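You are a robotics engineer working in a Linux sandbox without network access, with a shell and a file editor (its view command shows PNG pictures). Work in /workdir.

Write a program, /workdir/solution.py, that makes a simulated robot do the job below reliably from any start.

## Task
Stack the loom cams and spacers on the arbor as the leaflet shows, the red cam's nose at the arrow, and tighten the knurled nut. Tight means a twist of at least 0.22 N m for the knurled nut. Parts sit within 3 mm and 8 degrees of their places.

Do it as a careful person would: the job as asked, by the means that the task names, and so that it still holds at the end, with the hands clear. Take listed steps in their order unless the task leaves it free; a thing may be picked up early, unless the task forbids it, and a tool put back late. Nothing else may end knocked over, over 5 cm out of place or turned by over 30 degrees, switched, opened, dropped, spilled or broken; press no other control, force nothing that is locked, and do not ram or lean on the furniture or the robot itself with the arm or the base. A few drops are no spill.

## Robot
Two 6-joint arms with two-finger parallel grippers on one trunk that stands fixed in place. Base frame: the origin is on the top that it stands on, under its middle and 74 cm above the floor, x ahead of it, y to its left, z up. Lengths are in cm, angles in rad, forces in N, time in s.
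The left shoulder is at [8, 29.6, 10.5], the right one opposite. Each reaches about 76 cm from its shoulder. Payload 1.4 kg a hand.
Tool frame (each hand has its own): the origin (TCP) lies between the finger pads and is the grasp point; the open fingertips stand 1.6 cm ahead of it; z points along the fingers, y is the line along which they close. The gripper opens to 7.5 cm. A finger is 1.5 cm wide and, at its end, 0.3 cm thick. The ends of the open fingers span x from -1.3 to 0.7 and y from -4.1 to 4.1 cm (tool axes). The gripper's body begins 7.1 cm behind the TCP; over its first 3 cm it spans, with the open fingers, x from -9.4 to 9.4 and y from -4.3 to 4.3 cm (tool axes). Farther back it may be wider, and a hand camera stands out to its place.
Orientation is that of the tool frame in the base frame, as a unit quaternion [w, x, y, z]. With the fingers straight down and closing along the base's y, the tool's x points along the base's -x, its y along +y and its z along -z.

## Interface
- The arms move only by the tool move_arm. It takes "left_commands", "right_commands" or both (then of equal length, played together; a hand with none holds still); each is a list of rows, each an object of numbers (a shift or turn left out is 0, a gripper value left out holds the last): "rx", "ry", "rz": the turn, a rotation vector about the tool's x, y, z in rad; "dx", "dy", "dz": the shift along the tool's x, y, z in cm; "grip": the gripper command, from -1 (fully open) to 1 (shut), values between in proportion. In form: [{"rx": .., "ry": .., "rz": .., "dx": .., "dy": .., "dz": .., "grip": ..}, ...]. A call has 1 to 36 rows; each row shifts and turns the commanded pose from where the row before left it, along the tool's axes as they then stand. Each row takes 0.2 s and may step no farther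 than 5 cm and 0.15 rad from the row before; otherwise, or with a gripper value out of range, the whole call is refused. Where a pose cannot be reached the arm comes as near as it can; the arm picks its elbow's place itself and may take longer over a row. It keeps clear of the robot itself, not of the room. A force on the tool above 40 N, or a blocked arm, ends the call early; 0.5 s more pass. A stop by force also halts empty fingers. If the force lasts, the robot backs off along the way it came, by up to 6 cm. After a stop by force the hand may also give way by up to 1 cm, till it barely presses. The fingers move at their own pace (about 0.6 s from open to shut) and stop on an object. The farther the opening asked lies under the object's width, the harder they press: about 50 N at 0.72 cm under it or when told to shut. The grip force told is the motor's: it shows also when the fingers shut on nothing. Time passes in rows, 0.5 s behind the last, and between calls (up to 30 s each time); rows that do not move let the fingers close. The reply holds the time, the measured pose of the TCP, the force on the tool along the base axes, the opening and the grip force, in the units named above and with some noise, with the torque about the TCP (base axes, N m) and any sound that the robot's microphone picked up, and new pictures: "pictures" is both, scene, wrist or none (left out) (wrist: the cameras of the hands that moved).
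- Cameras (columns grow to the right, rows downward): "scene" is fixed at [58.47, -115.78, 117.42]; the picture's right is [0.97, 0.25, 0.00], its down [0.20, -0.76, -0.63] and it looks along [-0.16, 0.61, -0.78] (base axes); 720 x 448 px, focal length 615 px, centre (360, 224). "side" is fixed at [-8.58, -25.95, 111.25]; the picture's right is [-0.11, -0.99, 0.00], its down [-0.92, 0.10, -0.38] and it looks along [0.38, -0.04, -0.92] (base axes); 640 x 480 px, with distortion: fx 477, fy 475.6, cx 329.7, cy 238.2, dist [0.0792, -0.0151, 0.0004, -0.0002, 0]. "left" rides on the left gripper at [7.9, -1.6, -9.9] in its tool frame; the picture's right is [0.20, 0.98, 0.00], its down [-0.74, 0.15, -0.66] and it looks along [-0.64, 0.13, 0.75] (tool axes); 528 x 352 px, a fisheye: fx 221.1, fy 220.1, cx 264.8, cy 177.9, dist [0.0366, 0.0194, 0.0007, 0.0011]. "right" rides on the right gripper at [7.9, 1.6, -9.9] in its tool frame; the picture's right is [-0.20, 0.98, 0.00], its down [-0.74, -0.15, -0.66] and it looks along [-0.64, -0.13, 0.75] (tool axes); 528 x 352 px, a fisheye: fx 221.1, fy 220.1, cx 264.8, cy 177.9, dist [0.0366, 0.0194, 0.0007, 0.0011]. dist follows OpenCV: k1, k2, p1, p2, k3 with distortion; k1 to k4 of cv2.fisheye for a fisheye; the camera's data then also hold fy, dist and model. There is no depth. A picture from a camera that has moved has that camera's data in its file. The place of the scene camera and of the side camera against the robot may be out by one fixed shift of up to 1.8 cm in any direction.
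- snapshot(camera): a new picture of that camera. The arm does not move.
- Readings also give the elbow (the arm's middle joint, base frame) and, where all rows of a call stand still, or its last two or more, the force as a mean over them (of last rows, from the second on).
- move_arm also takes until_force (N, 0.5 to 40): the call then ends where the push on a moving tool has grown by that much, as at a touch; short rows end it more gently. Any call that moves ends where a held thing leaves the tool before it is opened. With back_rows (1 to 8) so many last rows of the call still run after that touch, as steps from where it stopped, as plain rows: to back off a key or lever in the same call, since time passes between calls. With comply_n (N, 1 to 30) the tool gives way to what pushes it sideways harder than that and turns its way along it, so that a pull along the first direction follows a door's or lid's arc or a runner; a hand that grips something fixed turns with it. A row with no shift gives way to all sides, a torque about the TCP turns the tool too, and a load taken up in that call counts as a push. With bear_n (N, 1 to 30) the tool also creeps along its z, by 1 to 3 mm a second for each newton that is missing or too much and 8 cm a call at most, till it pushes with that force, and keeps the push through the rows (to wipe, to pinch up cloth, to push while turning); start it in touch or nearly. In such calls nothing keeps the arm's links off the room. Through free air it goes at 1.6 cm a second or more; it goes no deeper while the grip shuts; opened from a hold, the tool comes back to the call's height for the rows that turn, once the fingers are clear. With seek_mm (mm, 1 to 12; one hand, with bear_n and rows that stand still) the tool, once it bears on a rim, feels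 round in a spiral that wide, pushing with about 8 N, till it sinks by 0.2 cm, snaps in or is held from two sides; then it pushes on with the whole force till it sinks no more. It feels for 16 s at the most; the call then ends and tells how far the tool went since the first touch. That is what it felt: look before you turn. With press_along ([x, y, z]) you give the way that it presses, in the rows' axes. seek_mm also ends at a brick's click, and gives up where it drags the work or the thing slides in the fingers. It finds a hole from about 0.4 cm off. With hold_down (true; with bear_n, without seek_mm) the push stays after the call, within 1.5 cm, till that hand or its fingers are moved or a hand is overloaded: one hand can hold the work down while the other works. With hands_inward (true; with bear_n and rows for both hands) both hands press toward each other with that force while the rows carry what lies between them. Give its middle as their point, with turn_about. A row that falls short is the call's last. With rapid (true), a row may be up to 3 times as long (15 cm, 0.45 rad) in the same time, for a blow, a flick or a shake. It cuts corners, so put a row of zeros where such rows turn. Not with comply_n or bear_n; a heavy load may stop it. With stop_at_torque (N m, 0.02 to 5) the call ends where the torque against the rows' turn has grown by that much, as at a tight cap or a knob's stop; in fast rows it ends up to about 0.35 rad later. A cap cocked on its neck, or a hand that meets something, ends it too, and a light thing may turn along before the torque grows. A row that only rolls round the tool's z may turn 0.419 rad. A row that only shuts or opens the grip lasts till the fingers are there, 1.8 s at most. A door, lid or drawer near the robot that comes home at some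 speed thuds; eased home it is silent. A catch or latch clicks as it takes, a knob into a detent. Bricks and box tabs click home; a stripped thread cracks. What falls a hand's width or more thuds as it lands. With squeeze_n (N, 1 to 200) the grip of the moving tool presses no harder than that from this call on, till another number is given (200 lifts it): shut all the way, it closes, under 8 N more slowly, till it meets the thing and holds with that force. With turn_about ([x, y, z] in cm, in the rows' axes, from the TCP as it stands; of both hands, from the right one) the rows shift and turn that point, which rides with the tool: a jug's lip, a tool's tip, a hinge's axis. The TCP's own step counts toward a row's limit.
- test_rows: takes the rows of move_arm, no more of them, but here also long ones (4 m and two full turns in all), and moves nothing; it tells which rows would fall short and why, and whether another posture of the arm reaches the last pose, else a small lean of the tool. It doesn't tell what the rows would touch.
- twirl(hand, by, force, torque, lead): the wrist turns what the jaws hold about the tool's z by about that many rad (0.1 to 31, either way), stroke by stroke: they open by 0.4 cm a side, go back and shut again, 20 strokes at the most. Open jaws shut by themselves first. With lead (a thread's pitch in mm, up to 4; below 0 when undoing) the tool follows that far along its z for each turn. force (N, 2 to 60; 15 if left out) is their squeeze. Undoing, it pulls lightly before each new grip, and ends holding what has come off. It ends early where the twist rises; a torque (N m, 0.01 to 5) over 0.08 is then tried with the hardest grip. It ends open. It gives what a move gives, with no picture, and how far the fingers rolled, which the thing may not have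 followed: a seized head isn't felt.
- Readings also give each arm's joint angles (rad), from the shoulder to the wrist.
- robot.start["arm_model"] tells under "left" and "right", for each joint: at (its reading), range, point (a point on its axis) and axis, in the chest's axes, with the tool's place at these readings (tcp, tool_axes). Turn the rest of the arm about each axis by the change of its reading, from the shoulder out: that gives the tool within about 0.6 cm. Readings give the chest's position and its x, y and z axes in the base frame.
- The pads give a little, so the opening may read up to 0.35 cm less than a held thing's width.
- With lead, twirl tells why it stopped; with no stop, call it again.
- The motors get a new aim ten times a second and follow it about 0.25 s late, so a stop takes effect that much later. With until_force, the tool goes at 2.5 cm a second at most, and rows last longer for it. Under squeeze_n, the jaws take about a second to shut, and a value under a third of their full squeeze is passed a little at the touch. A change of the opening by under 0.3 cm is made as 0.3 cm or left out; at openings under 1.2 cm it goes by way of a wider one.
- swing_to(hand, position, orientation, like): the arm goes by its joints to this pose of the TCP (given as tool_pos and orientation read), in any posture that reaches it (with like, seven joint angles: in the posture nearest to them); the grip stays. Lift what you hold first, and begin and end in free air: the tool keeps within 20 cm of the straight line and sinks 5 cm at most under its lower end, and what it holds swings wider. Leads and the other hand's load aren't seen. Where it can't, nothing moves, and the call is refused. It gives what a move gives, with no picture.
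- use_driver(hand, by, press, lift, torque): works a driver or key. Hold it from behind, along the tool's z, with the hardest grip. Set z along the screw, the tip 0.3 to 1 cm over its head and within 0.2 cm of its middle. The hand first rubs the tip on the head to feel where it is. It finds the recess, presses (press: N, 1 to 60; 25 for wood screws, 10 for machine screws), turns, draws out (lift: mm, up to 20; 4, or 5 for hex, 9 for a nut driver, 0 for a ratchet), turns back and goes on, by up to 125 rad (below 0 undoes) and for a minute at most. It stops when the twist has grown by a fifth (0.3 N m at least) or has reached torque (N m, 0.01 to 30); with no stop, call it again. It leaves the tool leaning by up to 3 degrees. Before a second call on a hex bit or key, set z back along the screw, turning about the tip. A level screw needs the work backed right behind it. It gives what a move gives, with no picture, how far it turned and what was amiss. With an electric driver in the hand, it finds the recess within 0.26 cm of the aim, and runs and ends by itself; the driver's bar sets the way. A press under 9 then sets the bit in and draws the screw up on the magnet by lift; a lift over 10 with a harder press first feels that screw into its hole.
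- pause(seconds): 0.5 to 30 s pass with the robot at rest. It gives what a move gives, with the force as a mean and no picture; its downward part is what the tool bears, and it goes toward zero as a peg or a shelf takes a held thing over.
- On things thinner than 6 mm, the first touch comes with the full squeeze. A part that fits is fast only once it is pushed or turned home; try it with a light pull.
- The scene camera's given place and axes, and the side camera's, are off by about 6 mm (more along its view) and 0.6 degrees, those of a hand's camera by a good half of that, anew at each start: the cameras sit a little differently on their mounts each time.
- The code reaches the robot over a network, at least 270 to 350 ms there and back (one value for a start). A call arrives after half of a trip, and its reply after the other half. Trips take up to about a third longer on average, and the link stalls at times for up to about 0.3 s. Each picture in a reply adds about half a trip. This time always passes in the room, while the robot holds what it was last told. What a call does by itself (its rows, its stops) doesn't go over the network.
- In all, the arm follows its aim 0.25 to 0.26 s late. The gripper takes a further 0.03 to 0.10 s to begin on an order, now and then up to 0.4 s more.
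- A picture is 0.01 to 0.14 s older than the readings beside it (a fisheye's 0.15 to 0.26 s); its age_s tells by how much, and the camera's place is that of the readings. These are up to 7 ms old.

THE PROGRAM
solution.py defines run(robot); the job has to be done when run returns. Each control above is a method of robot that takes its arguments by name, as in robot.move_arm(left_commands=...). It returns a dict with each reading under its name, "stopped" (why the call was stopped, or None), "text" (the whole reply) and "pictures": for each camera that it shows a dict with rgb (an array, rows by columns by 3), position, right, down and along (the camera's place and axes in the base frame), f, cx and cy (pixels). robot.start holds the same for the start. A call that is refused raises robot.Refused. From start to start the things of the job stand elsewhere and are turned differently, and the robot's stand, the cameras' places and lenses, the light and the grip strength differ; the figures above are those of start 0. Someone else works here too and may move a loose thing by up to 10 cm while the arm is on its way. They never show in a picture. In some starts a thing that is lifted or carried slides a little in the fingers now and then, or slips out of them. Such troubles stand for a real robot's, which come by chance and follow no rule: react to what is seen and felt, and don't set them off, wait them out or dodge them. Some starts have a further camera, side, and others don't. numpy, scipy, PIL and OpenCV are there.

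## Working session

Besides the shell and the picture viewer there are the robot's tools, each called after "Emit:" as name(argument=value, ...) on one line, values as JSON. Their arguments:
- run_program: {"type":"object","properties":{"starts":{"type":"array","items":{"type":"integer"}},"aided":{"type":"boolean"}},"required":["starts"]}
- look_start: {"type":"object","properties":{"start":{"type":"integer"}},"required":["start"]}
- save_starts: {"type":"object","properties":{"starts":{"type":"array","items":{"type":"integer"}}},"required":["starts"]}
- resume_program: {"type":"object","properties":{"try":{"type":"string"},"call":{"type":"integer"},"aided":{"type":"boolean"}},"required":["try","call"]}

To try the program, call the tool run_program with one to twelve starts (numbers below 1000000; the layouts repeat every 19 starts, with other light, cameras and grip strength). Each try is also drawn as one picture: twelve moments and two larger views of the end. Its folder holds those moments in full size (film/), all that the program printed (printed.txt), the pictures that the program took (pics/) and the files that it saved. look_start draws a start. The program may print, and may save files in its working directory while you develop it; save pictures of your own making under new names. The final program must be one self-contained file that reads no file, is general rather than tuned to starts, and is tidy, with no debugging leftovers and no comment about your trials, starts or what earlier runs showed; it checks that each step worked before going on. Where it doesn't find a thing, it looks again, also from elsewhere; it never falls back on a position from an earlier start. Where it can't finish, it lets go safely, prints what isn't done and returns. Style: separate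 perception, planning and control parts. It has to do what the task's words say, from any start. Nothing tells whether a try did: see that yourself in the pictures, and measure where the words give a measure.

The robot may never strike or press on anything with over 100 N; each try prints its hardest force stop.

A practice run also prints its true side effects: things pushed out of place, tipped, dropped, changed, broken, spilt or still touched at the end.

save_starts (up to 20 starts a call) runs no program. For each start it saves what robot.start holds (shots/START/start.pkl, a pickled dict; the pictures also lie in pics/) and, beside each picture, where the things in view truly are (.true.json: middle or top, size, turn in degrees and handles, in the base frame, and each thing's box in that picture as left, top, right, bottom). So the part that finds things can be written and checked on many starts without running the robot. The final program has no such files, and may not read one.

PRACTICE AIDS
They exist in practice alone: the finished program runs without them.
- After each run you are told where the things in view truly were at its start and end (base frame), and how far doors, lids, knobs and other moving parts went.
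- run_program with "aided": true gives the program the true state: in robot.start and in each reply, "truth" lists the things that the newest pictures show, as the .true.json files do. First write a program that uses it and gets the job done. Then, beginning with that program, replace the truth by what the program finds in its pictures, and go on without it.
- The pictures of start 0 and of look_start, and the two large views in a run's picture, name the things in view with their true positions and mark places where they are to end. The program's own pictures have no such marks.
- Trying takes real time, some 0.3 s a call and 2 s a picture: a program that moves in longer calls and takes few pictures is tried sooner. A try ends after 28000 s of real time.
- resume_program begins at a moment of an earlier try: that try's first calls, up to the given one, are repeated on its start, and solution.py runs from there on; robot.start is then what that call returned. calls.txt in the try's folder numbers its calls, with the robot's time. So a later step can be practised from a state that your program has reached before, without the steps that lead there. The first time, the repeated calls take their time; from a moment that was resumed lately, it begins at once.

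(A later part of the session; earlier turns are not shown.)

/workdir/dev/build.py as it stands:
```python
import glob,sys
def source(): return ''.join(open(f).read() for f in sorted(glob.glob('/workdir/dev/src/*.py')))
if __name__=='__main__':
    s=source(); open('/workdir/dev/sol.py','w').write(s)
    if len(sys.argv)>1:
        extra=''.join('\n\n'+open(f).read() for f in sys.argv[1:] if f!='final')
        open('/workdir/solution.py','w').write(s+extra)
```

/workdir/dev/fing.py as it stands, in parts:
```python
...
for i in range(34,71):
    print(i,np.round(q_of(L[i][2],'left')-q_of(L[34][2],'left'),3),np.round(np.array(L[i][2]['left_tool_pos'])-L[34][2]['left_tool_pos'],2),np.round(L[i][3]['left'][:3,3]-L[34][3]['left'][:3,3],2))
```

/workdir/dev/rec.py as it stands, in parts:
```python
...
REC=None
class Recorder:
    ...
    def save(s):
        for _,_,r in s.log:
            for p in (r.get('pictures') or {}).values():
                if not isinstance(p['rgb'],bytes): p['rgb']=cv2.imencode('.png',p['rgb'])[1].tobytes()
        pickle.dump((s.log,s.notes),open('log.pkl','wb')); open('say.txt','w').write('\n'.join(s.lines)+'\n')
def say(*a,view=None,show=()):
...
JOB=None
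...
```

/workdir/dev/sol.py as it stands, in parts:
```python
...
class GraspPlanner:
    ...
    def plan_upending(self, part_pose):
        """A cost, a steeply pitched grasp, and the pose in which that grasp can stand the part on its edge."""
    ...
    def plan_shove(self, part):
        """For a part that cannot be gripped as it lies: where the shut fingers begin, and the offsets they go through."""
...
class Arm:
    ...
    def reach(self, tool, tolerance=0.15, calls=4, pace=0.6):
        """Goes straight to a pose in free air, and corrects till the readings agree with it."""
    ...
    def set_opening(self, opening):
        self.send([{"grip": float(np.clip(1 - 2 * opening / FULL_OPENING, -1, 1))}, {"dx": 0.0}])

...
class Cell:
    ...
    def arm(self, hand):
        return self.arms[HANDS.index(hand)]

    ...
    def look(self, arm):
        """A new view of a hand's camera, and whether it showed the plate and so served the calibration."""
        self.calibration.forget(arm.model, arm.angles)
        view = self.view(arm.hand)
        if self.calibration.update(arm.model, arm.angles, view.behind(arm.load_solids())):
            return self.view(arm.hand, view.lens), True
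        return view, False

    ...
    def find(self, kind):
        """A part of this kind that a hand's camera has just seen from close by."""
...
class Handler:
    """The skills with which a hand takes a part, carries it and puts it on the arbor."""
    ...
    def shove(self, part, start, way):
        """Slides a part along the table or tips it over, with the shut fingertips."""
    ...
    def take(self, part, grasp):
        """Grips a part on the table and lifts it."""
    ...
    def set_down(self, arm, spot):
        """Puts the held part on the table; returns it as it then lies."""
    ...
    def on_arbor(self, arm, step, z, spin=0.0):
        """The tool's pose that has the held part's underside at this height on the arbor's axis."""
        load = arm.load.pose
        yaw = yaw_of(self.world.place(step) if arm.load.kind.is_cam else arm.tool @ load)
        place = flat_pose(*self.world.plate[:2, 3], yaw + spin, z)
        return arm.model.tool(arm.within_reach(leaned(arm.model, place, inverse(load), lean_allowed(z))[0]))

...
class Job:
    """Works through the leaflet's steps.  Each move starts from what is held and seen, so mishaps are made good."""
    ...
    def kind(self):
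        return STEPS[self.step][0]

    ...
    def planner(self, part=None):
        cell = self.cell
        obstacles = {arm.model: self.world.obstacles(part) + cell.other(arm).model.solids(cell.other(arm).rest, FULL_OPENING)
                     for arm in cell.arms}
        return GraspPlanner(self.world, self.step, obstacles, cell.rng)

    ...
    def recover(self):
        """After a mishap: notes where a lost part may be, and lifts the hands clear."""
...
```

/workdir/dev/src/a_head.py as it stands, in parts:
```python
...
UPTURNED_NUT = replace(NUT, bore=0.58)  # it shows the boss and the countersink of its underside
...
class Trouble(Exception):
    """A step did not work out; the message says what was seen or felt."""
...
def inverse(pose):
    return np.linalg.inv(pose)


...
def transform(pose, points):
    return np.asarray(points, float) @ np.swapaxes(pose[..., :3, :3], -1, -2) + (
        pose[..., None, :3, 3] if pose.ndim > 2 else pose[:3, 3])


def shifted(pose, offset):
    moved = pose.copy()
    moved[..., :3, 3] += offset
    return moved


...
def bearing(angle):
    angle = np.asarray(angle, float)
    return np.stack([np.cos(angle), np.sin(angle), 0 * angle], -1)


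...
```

```bash
cd /workdir; cat > dev/e7.py <<'E'
real_run=run; real_init=Job.__init__; real_lower=Handler.lower; real_step=Job.do_step; DONE=set()
def init(s,robot):
    global JOB,RNG
    real_init(s,robot); JOB=s; RNG=np.random.default_rng(int(abs(robot.start['left_tool_pos'][0])*1000))
Job.__init__=init
def truth(tag):
    W=JOB.world; T=[r for _,_,r in REC.log if r.get('truth')][-1]['truth']; say('TRUTH',tag,[(t['name'][:6],transform(inverse(W.plate),t['centre']).round(1).tolist(),t['tilt']) for t in T if 'leaf' not in t['name'] and (t.get('tilt',0)>3 or t['centre'][2]>12)])
def lower(s,arm,step,z,lag):
    if step not in DONE and step in DROPS and z>13:
        DONE.add(step); arm.reach(shifted(s.on_arbor(arm,step,13.8 if step<8 else 14.2,RNG.uniform(-.4,.4)),bearing(RNG.uniform(0,6.3))*RNG.uniform(0,.35 if step<8 else .1)),.2,1)
        arm.set_opening(7); say('SABOTAGE drop',step); JOB.cell.look(arm); truth('drop'); arm.squeeze=0; raise Trouble('sabotage')
    return real_lower(s,arm,step,z,lag)
Handler.lower=lower
def flip(J,topple):
    H=J.handler; part=J.cell.find(J.kind); P=J.planner(part); c,g,spot=P.plan_upending(part.pose)
    if not np.isfinite(c): return say('no flip')
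    part=H.set_down(H.take(part,g),spot)
    if topple:
        k=part.kind; part.kind=UPTURNED_NUT; H.shove(part,*J.planner(part).plan_shove(part)); part.kind=k
    J.world.fallen.add(J.kind); say('SABOTAGE flip',J.kind.name,topple)
def do_step(J):
    global DROPS
    if J.step==0: DROPS=set(RNG.choice(8,3,replace=False))|({8} if RNG.random()<.5 else set())
    try:
        if J.step==5: flip(J,False)
        if J.step==8: flip(J,RNG.random()<.6)
    except Trouble as e: say('TROUBLE in sabotage',e); J.recover()
    real_step(J)
Job.do_step=do_step
def run(robot):
    R=Recorder(robot)
    try: real_run(R)
    except Exception: print(traceback.format_exc()[-600:])
    print('calls',len(R.log)); R.save()
E
python dev/build.py dev/rec.py dev/e7.py; python -c "import solution"; cp -r dev/src dev/src_026
```

```text
(no output)
```

Emit:
run_program(starts=[3,8,12,18], aided=true)

```text
start 3: the program ran to its end; ended at 1578 s after 747 calls; force stops 0; side effects: none; picture: runs/026_start3/film.png
truly, at the start (base frame, cm): loom cam middle [47.5, 24.0, 0.6], turned 19.0 degrees; cam spacer middle [25.4, 42.2, 0.6], turned -144.0 degrees; loom cam middle [20.7, -9.9, 0.6], turned -125.0 degrees; cam spacer middle [47.5, 40.3, 0.6], turned 166.0 degrees; loom cam middle [44.1, 55.8, 0.6], turned -123.0 degrees; cam spacer middle [29.6, 9.1, 0.6], turned 140.0 degrees; loom cam middle [23.2, 14.4, 0.6], turned 50.0 degrees; thrust collar middle [26.0, 31.2, 0.5], turned -166.0 degrees; knurled nut middle [23.2, -22.0, 0.9], turned -33.0 degrees
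truly, at the end (base frame, cm): loom cam middle [31.6, 21.9, 3.6], turned -135.0 degrees; cam spacer middle [32.3, 22.8, 7.2], turned -96.0 degrees; loom cam middle [33.2, 22.0, 6.0], turned -45.0 degrees; cam spacer middle [32.3, 22.8, 9.6], turned -160.0 degrees; loom cam middle [33.2, 23.6, 8.4], turned 45.0 degrees; cam spacer middle [32.4, 22.8, 4.8], turned 86.0 degrees; loom cam middle [31.5, 23.6, 10.8], turned 135.0 degrees; thrust collar middle [32.3, 22.7, 11.9], turned 19.0 degrees; knurled nut middle [32.4, 22.8, 13.3], turned 31.0 degrees
Step 2: sabotage.
Step 3: sabotage.
Step 4: sabotage.
Step 9: sabotage.
Step 9: the knurled nut is not where it was seen.
Done: all parts are seated on the arbor and the nut is tight.
calls 748

start 8: the program ran to its end; ended at 1776 s after 782 calls; force stops 0; side effects: none; picture: runs/026_start8/film.png
truly, at the start (base frame, cm): loom cam middle [34.0, 39.2, 0.6], turned -105.0 degrees; cam spacer middle [24.4, 33.6, 0.6], turned -119.0 degrees; loom cam middle [8.5, -13.4, 0.6], turned 7.0 degrees; cam spacer middle [37.7, 53.6, 0.6], turned -133.0 degrees; loom cam middle [12.9, 50.1, 0.6], turned -63.0 degrees; cam spacer middle [22.7, 7.2, 0.6], turned -135.0 degrees; loom cam middle [42.1, 9.4, 0.6], turned 129.0 degrees; thrust collar middle [37.6, -10.2, 0.5], turned 153.0 degrees; knurled nut middle [28.9, -14.9, 0.9], turned -61.0 degrees; cam leaflet middle [59.9, 24.6, 13.3], turned -93.0 degrees
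truly, at the end (base frame, cm): loom cam middle [26.8, 17.8, 3.6], turned -91.0 degrees; cam spacer middle [26.9, 19.0, 9.6], turned -6.0 degrees; loom cam middle [28.0, 19.0, 6.0], turned 0.0 degrees; cam spacer middle [26.7, 19.0, 7.2], turned -52.0 degrees; loom cam middle [26.8, 20.2, 8.4], turned 89.0 degrees; cam spacer middle [26.8, 19.1, 4.8], turned 66.0 degrees; loom cam middle [25.6, 19.0, 10.8], turned 179.0 degrees; thrust collar middle [26.8, 19.0, 11.9], turned -52.0 degrees; knurled nut middle [26.8, 19.0, 13.3], turned 60.0 degrees
Step 1: the left arm stopped short: stopped in row 9 (left hand): the held thing left the tool; the commanded pose is now the measured one.
Step 1: the left arm stopped short: stopped in row 9 (left hand): the held thing left the tool; the commanded pose is now the measured one.
Step 1: the left arm stopped short: stopped in row 6 (left hand): the held thing left the tool; the commanded pose is now the measured one.
Step 1: sabotage.
Step 3: the yellow cam is not where it was seen.
Step 3: the left arm stopped short: stopped in row 9 (left hand): the held thing left the tool; the commanded pose is now the measured one.
Step 3: the left arm stopped short: stopped in row 10 (left hand): the held thing left the tool; the commanded pose is now the measured one.
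Step 3: sabotage.
Step 4: the left arm stopped short: stopped in row 7 (left hand): the held thing left the tool; the commanded pose is now the measured one.
Step 7: sabotage.
Step 7: the left arm cannot reach where it should.
Step 7: the left arm cannot reach where it should.
Done: all parts are seated on the arbor and the nut is tight.
calls 783

start 12: the program ran to its end; ended at 1335 s after 613 calls; force stops 0; side effects: none; picture: runs/026_start12/film.png
truly, at the start (base frame, cm): loom cam middle [22.3, 31.0, 0.6], turned 84.0 degrees; cam spacer middle [35.6, 39.9, 0.6], turned -139.0 degrees; loom cam middle [25.2, -8.0, 0.6], turned 63.0 degrees; cam spacer middle [40.9, 47.0, 0.6], turned -176.0 degrees; loom cam middle [22.2, 50.9, 0.6], turned 19.0 degrees; cam spacer middle [19.4, 3.2, 0.6], turned -115.0 degrees; loom cam middle [42.2, -0.2, 0.6], turned 149.0 degrees; thrust collar middle [36.9, 25.8, 0.5], turned -1.0 degrees; knurled nut middle [37.9, -13.4, 0.9], turned 151.0 degrees; cam leaflet middle [59.7, 18.6, 13.3], turned -95.0 degrees
truly, at the end (base frame, cm): loom cam middle [26.8, 17.8, 3.6], turned -90.0 degrees; loom cam middle [28.0, 19.0, 6.0], turned 0.0 degrees; loom cam middle [26.8, 20.2, 8.4], turned 90.0 degrees; loom cam middle [25.6, 19.0, 10.8], turned 180.0 degrees; thrust collar middle [26.8, 18.9, 11.9], turned 48.0 degrees; knurled nut middle [26.8, 19.0, 13.3], turned -110.0 degrees
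Step 1: sabotage.
Step 2: sabotage.
Step 5: sabotage.
Done: all parts are seated on the arbor and the nut is tight.
calls 614

start 18: the program ran to its end; ended at 2135 s after 782 calls; force stops 0; side effects: none; picture: runs/026_start18/film.png
truly, at the start (base frame, cm): loom cam middle [32.4, 16.7, 0.6], turned -75.0 degrees; cam spacer middle [25.1, 16.4, 0.6], turned 114.0 degrees; loom cam middle [6.0, -11.3, 0.6], turned 72.0 degrees; cam spacer middle [28.3, 39.3, 0.6], turned 72.0 degrees; loom cam middle [28.8, 27.2, 0.6], turned 78.0 degrees; cam spacer middle [28.7, -21.9, 0.6], turned -148.0 degrees; loom cam middle [36.6, -12.7, 0.6], turned 32.0 degrees; thrust collar middle [39.9, -3.9, 0.5], turned -35.0 degrees; knurled nut middle [36.9, -22.5, 0.9], turned -130.0 degrees; cam leaflet middle [57.7, -8.2, 13.3], turned -88.0 degrees
truly, at the end (base frame, cm): loom cam middle [26.8, 2.8, 3.6], turned -90.0 degrees; loom cam middle [28.0, 4.0, 6.0], turned -1.0 degrees; loom cam middle [26.8, 5.2, 8.4], turned 90.0 degrees; loom cam middle [25.6, 4.0, 10.8], turned -180.0 degrees; thrust collar middle [26.8, 4.0, 11.9], turned -40.0 degrees
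Step 1: the left arm stopped short: stopped in row 7 (left hand): the held thing left the tool; the commanded pose is now the measured one.
Step 2: the left arm cannot reach where it should.
Step 4: sabotage.
Step 5: sabotage.
Step 9: the knurled nut is not where it was seen.
Step 9: sabotage.
Step 9: the left arm stopped short: out of reach.
Step 9: no knurled nut is to be found.
Step 9: no knurled nut is to be found.
Stopped: the knurled nut did not go on after 5 mishaps.  Not done: knurled nut.
calls 783
```

```bash
cd /workdir/runs; for r in 026_start3 026_start8 026_start12 026_start18; do echo == $r; grep -E "SABOT|TRUTH|TROUBLE|felt|SLID|tight|shove|placed False|CALL.*heard|plan (knur|spacer .*\] [1-9])" $r/say.txt | grep -v "left the tool\|TROUBLE sabot\|SABOTAGE drop" | cut -c1-135; done
```

```text
== 026_start3
61 t180 plan spacer [27.45  9.17  0.16] 1.14 False left 12.00 0.67 None
92 t226 TRUTH drop []
95 t229 placed False 0.69 0.81 [ 0.04 -0.02 -0.16 -0.38  0.68  0.  ]
124 t310 TRUTH drop [('loom c', [-1.0, 3.1, 11.9], 17)]
127 t314 placed False 1.00 0.96 [-0.02  0.07  6.19 17.47  0.79  1.25]
129 t316 placed False 1.00 0.97 [-0.03  0.04  6.23 18.18  0.44  0.81]
187 t415 TRUTH drop []
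190 t419 placed False 0.93 0.77 [-0.06 -0.01  0.02  0.56 -0.52 -0.  ]
264 t574 SABOTAGE flip spacer False
266 t579 plan spacer [44.42 38.37  1.7 ] 90.00 False
287 t620 shove [ 0.29 -0.16  0.13 -0.16 -0.13 -0.56]
413 t882 SABOTAGE flip knurled nut False
417 t890 plan knurled nut [ 27.12 -11.14   1.75] 90.00 False
433 t915 shove [ 0.15 -0.11  0.13  0.04 -0.24  0.16]
436 t920 plan knurled nut [25.67 -8.49  0.09] 0.29 False left 0.00 0.27 None
466 t988 felt [ 0.15 -0.93 13.75]
478 t1003 CALL move_arm None ['heard: thud']
479 t1003 TRUTH drop [('cam sp', [-1.5, 1.7, 9.6], 180), ('knurle', [17.9, 6.8, 0.9], 180)]
482 t1007 placed False 0.19 1.00 [-0.05  0.07  0.34 -0.95 -0.45 -0.  ]
484 t1010 placed False 0.48 1.00 [ 0.02 -0.04 -0.32 -0.04  0.18  0.  ]
491 t1040 plan knurled nut [19.24  5.89 -0.45] 0.01 True right -42.00 7.03 [21.31  7.26]
497 t1071 TROUBLE the knurled nut is not where it was seen
501 t1083 plan knurled nut [21.67  7.12  0.24] 0.26 True right -42.00 7.04 [18.72  4.54]
540 t1181 shove [-0.31 -0.   -0.04 -0.1   0.07 -0.66]
543 t1186 plan knurled nut [22.29  1.21  0.27] 0.42 False left 0.00 0.23 None
565 t1234 felt [-0.88  0.77 13.83]
741 t1559 tight 38.25 [0.12 0.11 0.11 0.08 0.06 0.15 0.22 0.27 0.35 0.43] 0.08
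== 026_start8
98 t237 TRUTH drop [('loom c', [1.5, -0.4, 11.9], 163)]
101 t240 placed False 1.00 0.97 [ 0.01  0.05  8.59 13.49 -7.35  1.54]
104 t253 placed False 1.00 1.00 [ 0.02  0.08  8.66 15.02 -8.61  0.94]
170 t413 TROUBLE the yellow cam is not where it was seen
262 t675 TRUTH drop [('loom c', [1.3, -0.3, 3.6], 180), ('loom c', [0.1, 1.0, 6.0], 180)]
265 t678 placed False 1.00 0.82 [-0.01  0.04 -0.06 -0.31 -0.23  0.84]
384 t921 SABOTAGE flip spacer False
386 t924 plan spacer [28.74 40.24  1.7 ] 90.00 False
403 t957 shove [ 0.16  0.13  0.13  0.43 -0.41  0.  ]
406 t963 plan spacer [27.7  42.73  0.05] 1.07 False left 0.00 0.51 None
453 t1058 TRUTH drop [('loom c', [1.3, -0.3, 3.6], 180), ('cam sp', [0.1, -0.2, 9.6], 180), ('loom c', [0.1, 0.9, 6.0], 180), ('loom c'
456 t1061 placed False 1.00 0.96 [  0.    -0.01   1.45  -9.85 -12.67   1.43]
458 t1065 placed False 1.00 0.96 [  0.04  -0.     1.42 -10.   -12.87   1.55]
466 t1077 TROUBLE the left arm cannot reach where it should
468 t1079 TROUBLE the left arm cannot reach where it should
574 t1349 SABOTAGE flip knurled nut False
579 t1375 plan knurled nut [ 18.98 -11.72   1.75] 90.00 False
585 t1393 shove [-0.32 -0.24 -0.2  -0.46  0.1   0.7 ]
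588 t1399 plan knurled nut [ 21.71 -11.94  -0.04] 0.19 False left 0.00 0.70 None
615 t1463 felt [-0.54 -0.88 14.38]
776 t1757 tight 38.12 [0.07 0.03 0.08 0.05 0.05 0.09 0.11 0.25 0.33 0.48] 0.08
== 026_start12
50 t155 TRUTH drop []
53 t158 placed False 1.00 0.75 [-0.02  0.04 -0.02 -0.17 -0.06  0.55]
78 t223 TRUTH drop []
81 t226 placed False 0.95 0.77 [ 0.06 -0.01 -0.1   0.87  0.24  0.  ]
183 t451 TRUTH drop []
186 t455 placed False 0.95 0.92 [ 0.04  0.05 -0.13  0.19  0.33 -0.81]
211 t514 SABOTAGE flip spacer False
213 t518 plan spacer [34.96 46.06  1.7 ] 90.00 False
222 t542 shove [-0.04 -0.04 -0.08 -0.22  0.48  0.07]
355 t821 SABOTAGE flip knurled nut False
360 t848 plan knurled nut [32.35 -9.43  1.75] 90.00 False
369 t872 shove [-0.16 -0.02  0.1   0.24 -0.15  0.15]
372 t879 plan knurled nut [32.28 -9.46  1.75] 90.00 False
380 t897 shove [ 0.09 -0.12  0.12 -0.15  0.1   0.04]
383 t902 plan knurled nut [32.42 -9.57  1.75] 90.00 False
399 t927 shove [ 0.02 -0.11 -0.08  0.03 -0.09  0.1 ]
402 t931 plan knurled nut [34.97 -8.56 -0.09] 0.06 False left 0.00 1.37 None
435 t1003 felt [ 0.17  1.11 13.95]
607 t1316 tight 38.38 [0.05 0.09 0.04 0.08 0.12 0.23 0.27 0.33 0.4  0.43] 0.08
== 026_start18
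100 t251 TROUBLE the left arm cannot reach where it should
178 t428 TRUTH drop []
181 t431 placed False 1.00 0.77 [-0.02  0.07  0.25 -0.42 -0.11 -0.  ]
204 t496 TRUTH drop []
207 t499 placed False 0.27 0.99 [-0.31  0.04  4.34  3.74 -0.64  7.47]
209 t502 placed False 0.35 0.90 [-0.04 -0.04  1.8   0.67 -0.23  3.06]
471 t1072 shove [-0.03  0.08  0.06  0.16  0.2   0.2 ]
472 t1074 SABOTAGE flip knurled nut True
474 t1079 plan knurled nut [ 38.37 -25.08   1.75] 90.00 False
480 t1096 shove [-0.03 -0.09 -0.01 -0.2  -0.16 -0.08]
483 t1100 plan knurled nut [ 39.08 -21.73  -0.04] 23.79 False
494 t1124 TROUBLE the knurled nut is not where it was seen
498 t1132 plan knurled nut [ 39.4  -21.17  -0.08] 0.14 False right 0.00 4.98 [ 15.31 -12.31]
519 t1175 plan knurled nut [ 15.21 -12.75  -0.08] 0.19 False left 0.00 0.59 None
548 t1236 felt [-0.49 -0.74 14.16]
558 t1249 TRUTH drop [('cam sp', [0.2, -0.1, 9.6], 180), ('knurle', [-36.2, -12.1, 1.8], 90)]
561 t1253 placed False 0.42 1.00 [-0.01 -0.04 -0.27  0.26  0.15  0.  ]
564 t1268 placed False 0.35 1.00 [-0.02  0.01  0.01  0.01  0.05  0.  ]
627 t1537 TROUBLE the left arm stopped short: out of reach
704 t0 TROUBLE no knurled nut is to be found
782 t0 TROUBLE no knurled nut is to be found
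```

```bash
cd /workdir && ls dev dev/src && wc -l dev/src/*.py && cat dev/build.py
```

```text
dev:
build.py
cal1.py
cal2.pkl
cal2.py
cal3.pkl
cal3.py
cal4.pkl
cal4.py
common.py
e1.py
e2.py
e3.py
e4.py
e5.py
e6.py
e7.py
ed.py
endyaw.py
fing.py
fing2.py
fing3.py
hm.py
nut.pkl
obst.py
off.py
rec.py
sc.py
show.py
sol.py
src
src_024
src_025
src_025pre
src_026
sv.py
t_abs.py
t_arb.py
t_arb2.py
t_ba.py
t_body.py
t_body2.py
t_body3.py
t_body4.py
t_body5.py
t_body6.py
t_body7.py
t_cal.py
t_cal2.py
t_det.py
t_foot.py
t_grasp.py
t_kal.py
t_kin.py
t_nut.py
t_nut2.py
t_nutdown.py
t_odd0.py
t_odd1.py
t_odd2.py
t_odd3.py
t_odd4.py
t_plate.py
t_play.py
t_ring.py
t_ring2.py
t_ring3.py
t_ring4.py
t_ring5.py
t_slide.py
t_slip.py
t_wind.py
vis0.py
vw.py
x1.py
x2.py
x3.py
x4.py
xlib.py

dev/src:
a_head.py
b_see.py
c_kin.py
d_plan.py
e_ctl.py
f_job.py
g_job.py
   193 dev/src/a_head.py
   450 dev/src/b_see.py
   291 dev/src/c_kin.py
   268 dev/src/d_plan.py
   137 dev/src/e_ctl.py
   147 dev/src/f_job.py
   466 dev/src/g_job.py
  1952 total
import glob,sys
def source(): return ''.join(open(f).read() for f in sorted(glob.glob('/workdir/dev/src/*.py')))
if __name__=='__main__':
    s=source(); open('/workdir/dev/sol.py','w').write(s)
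    if len(sys.argv)>1:
        extra=''.join('\n\n'+open(f).read() for f in sys.argv[1:] if f!='final')
        open('/workdir/solution.py','w').write(s+extra)
```

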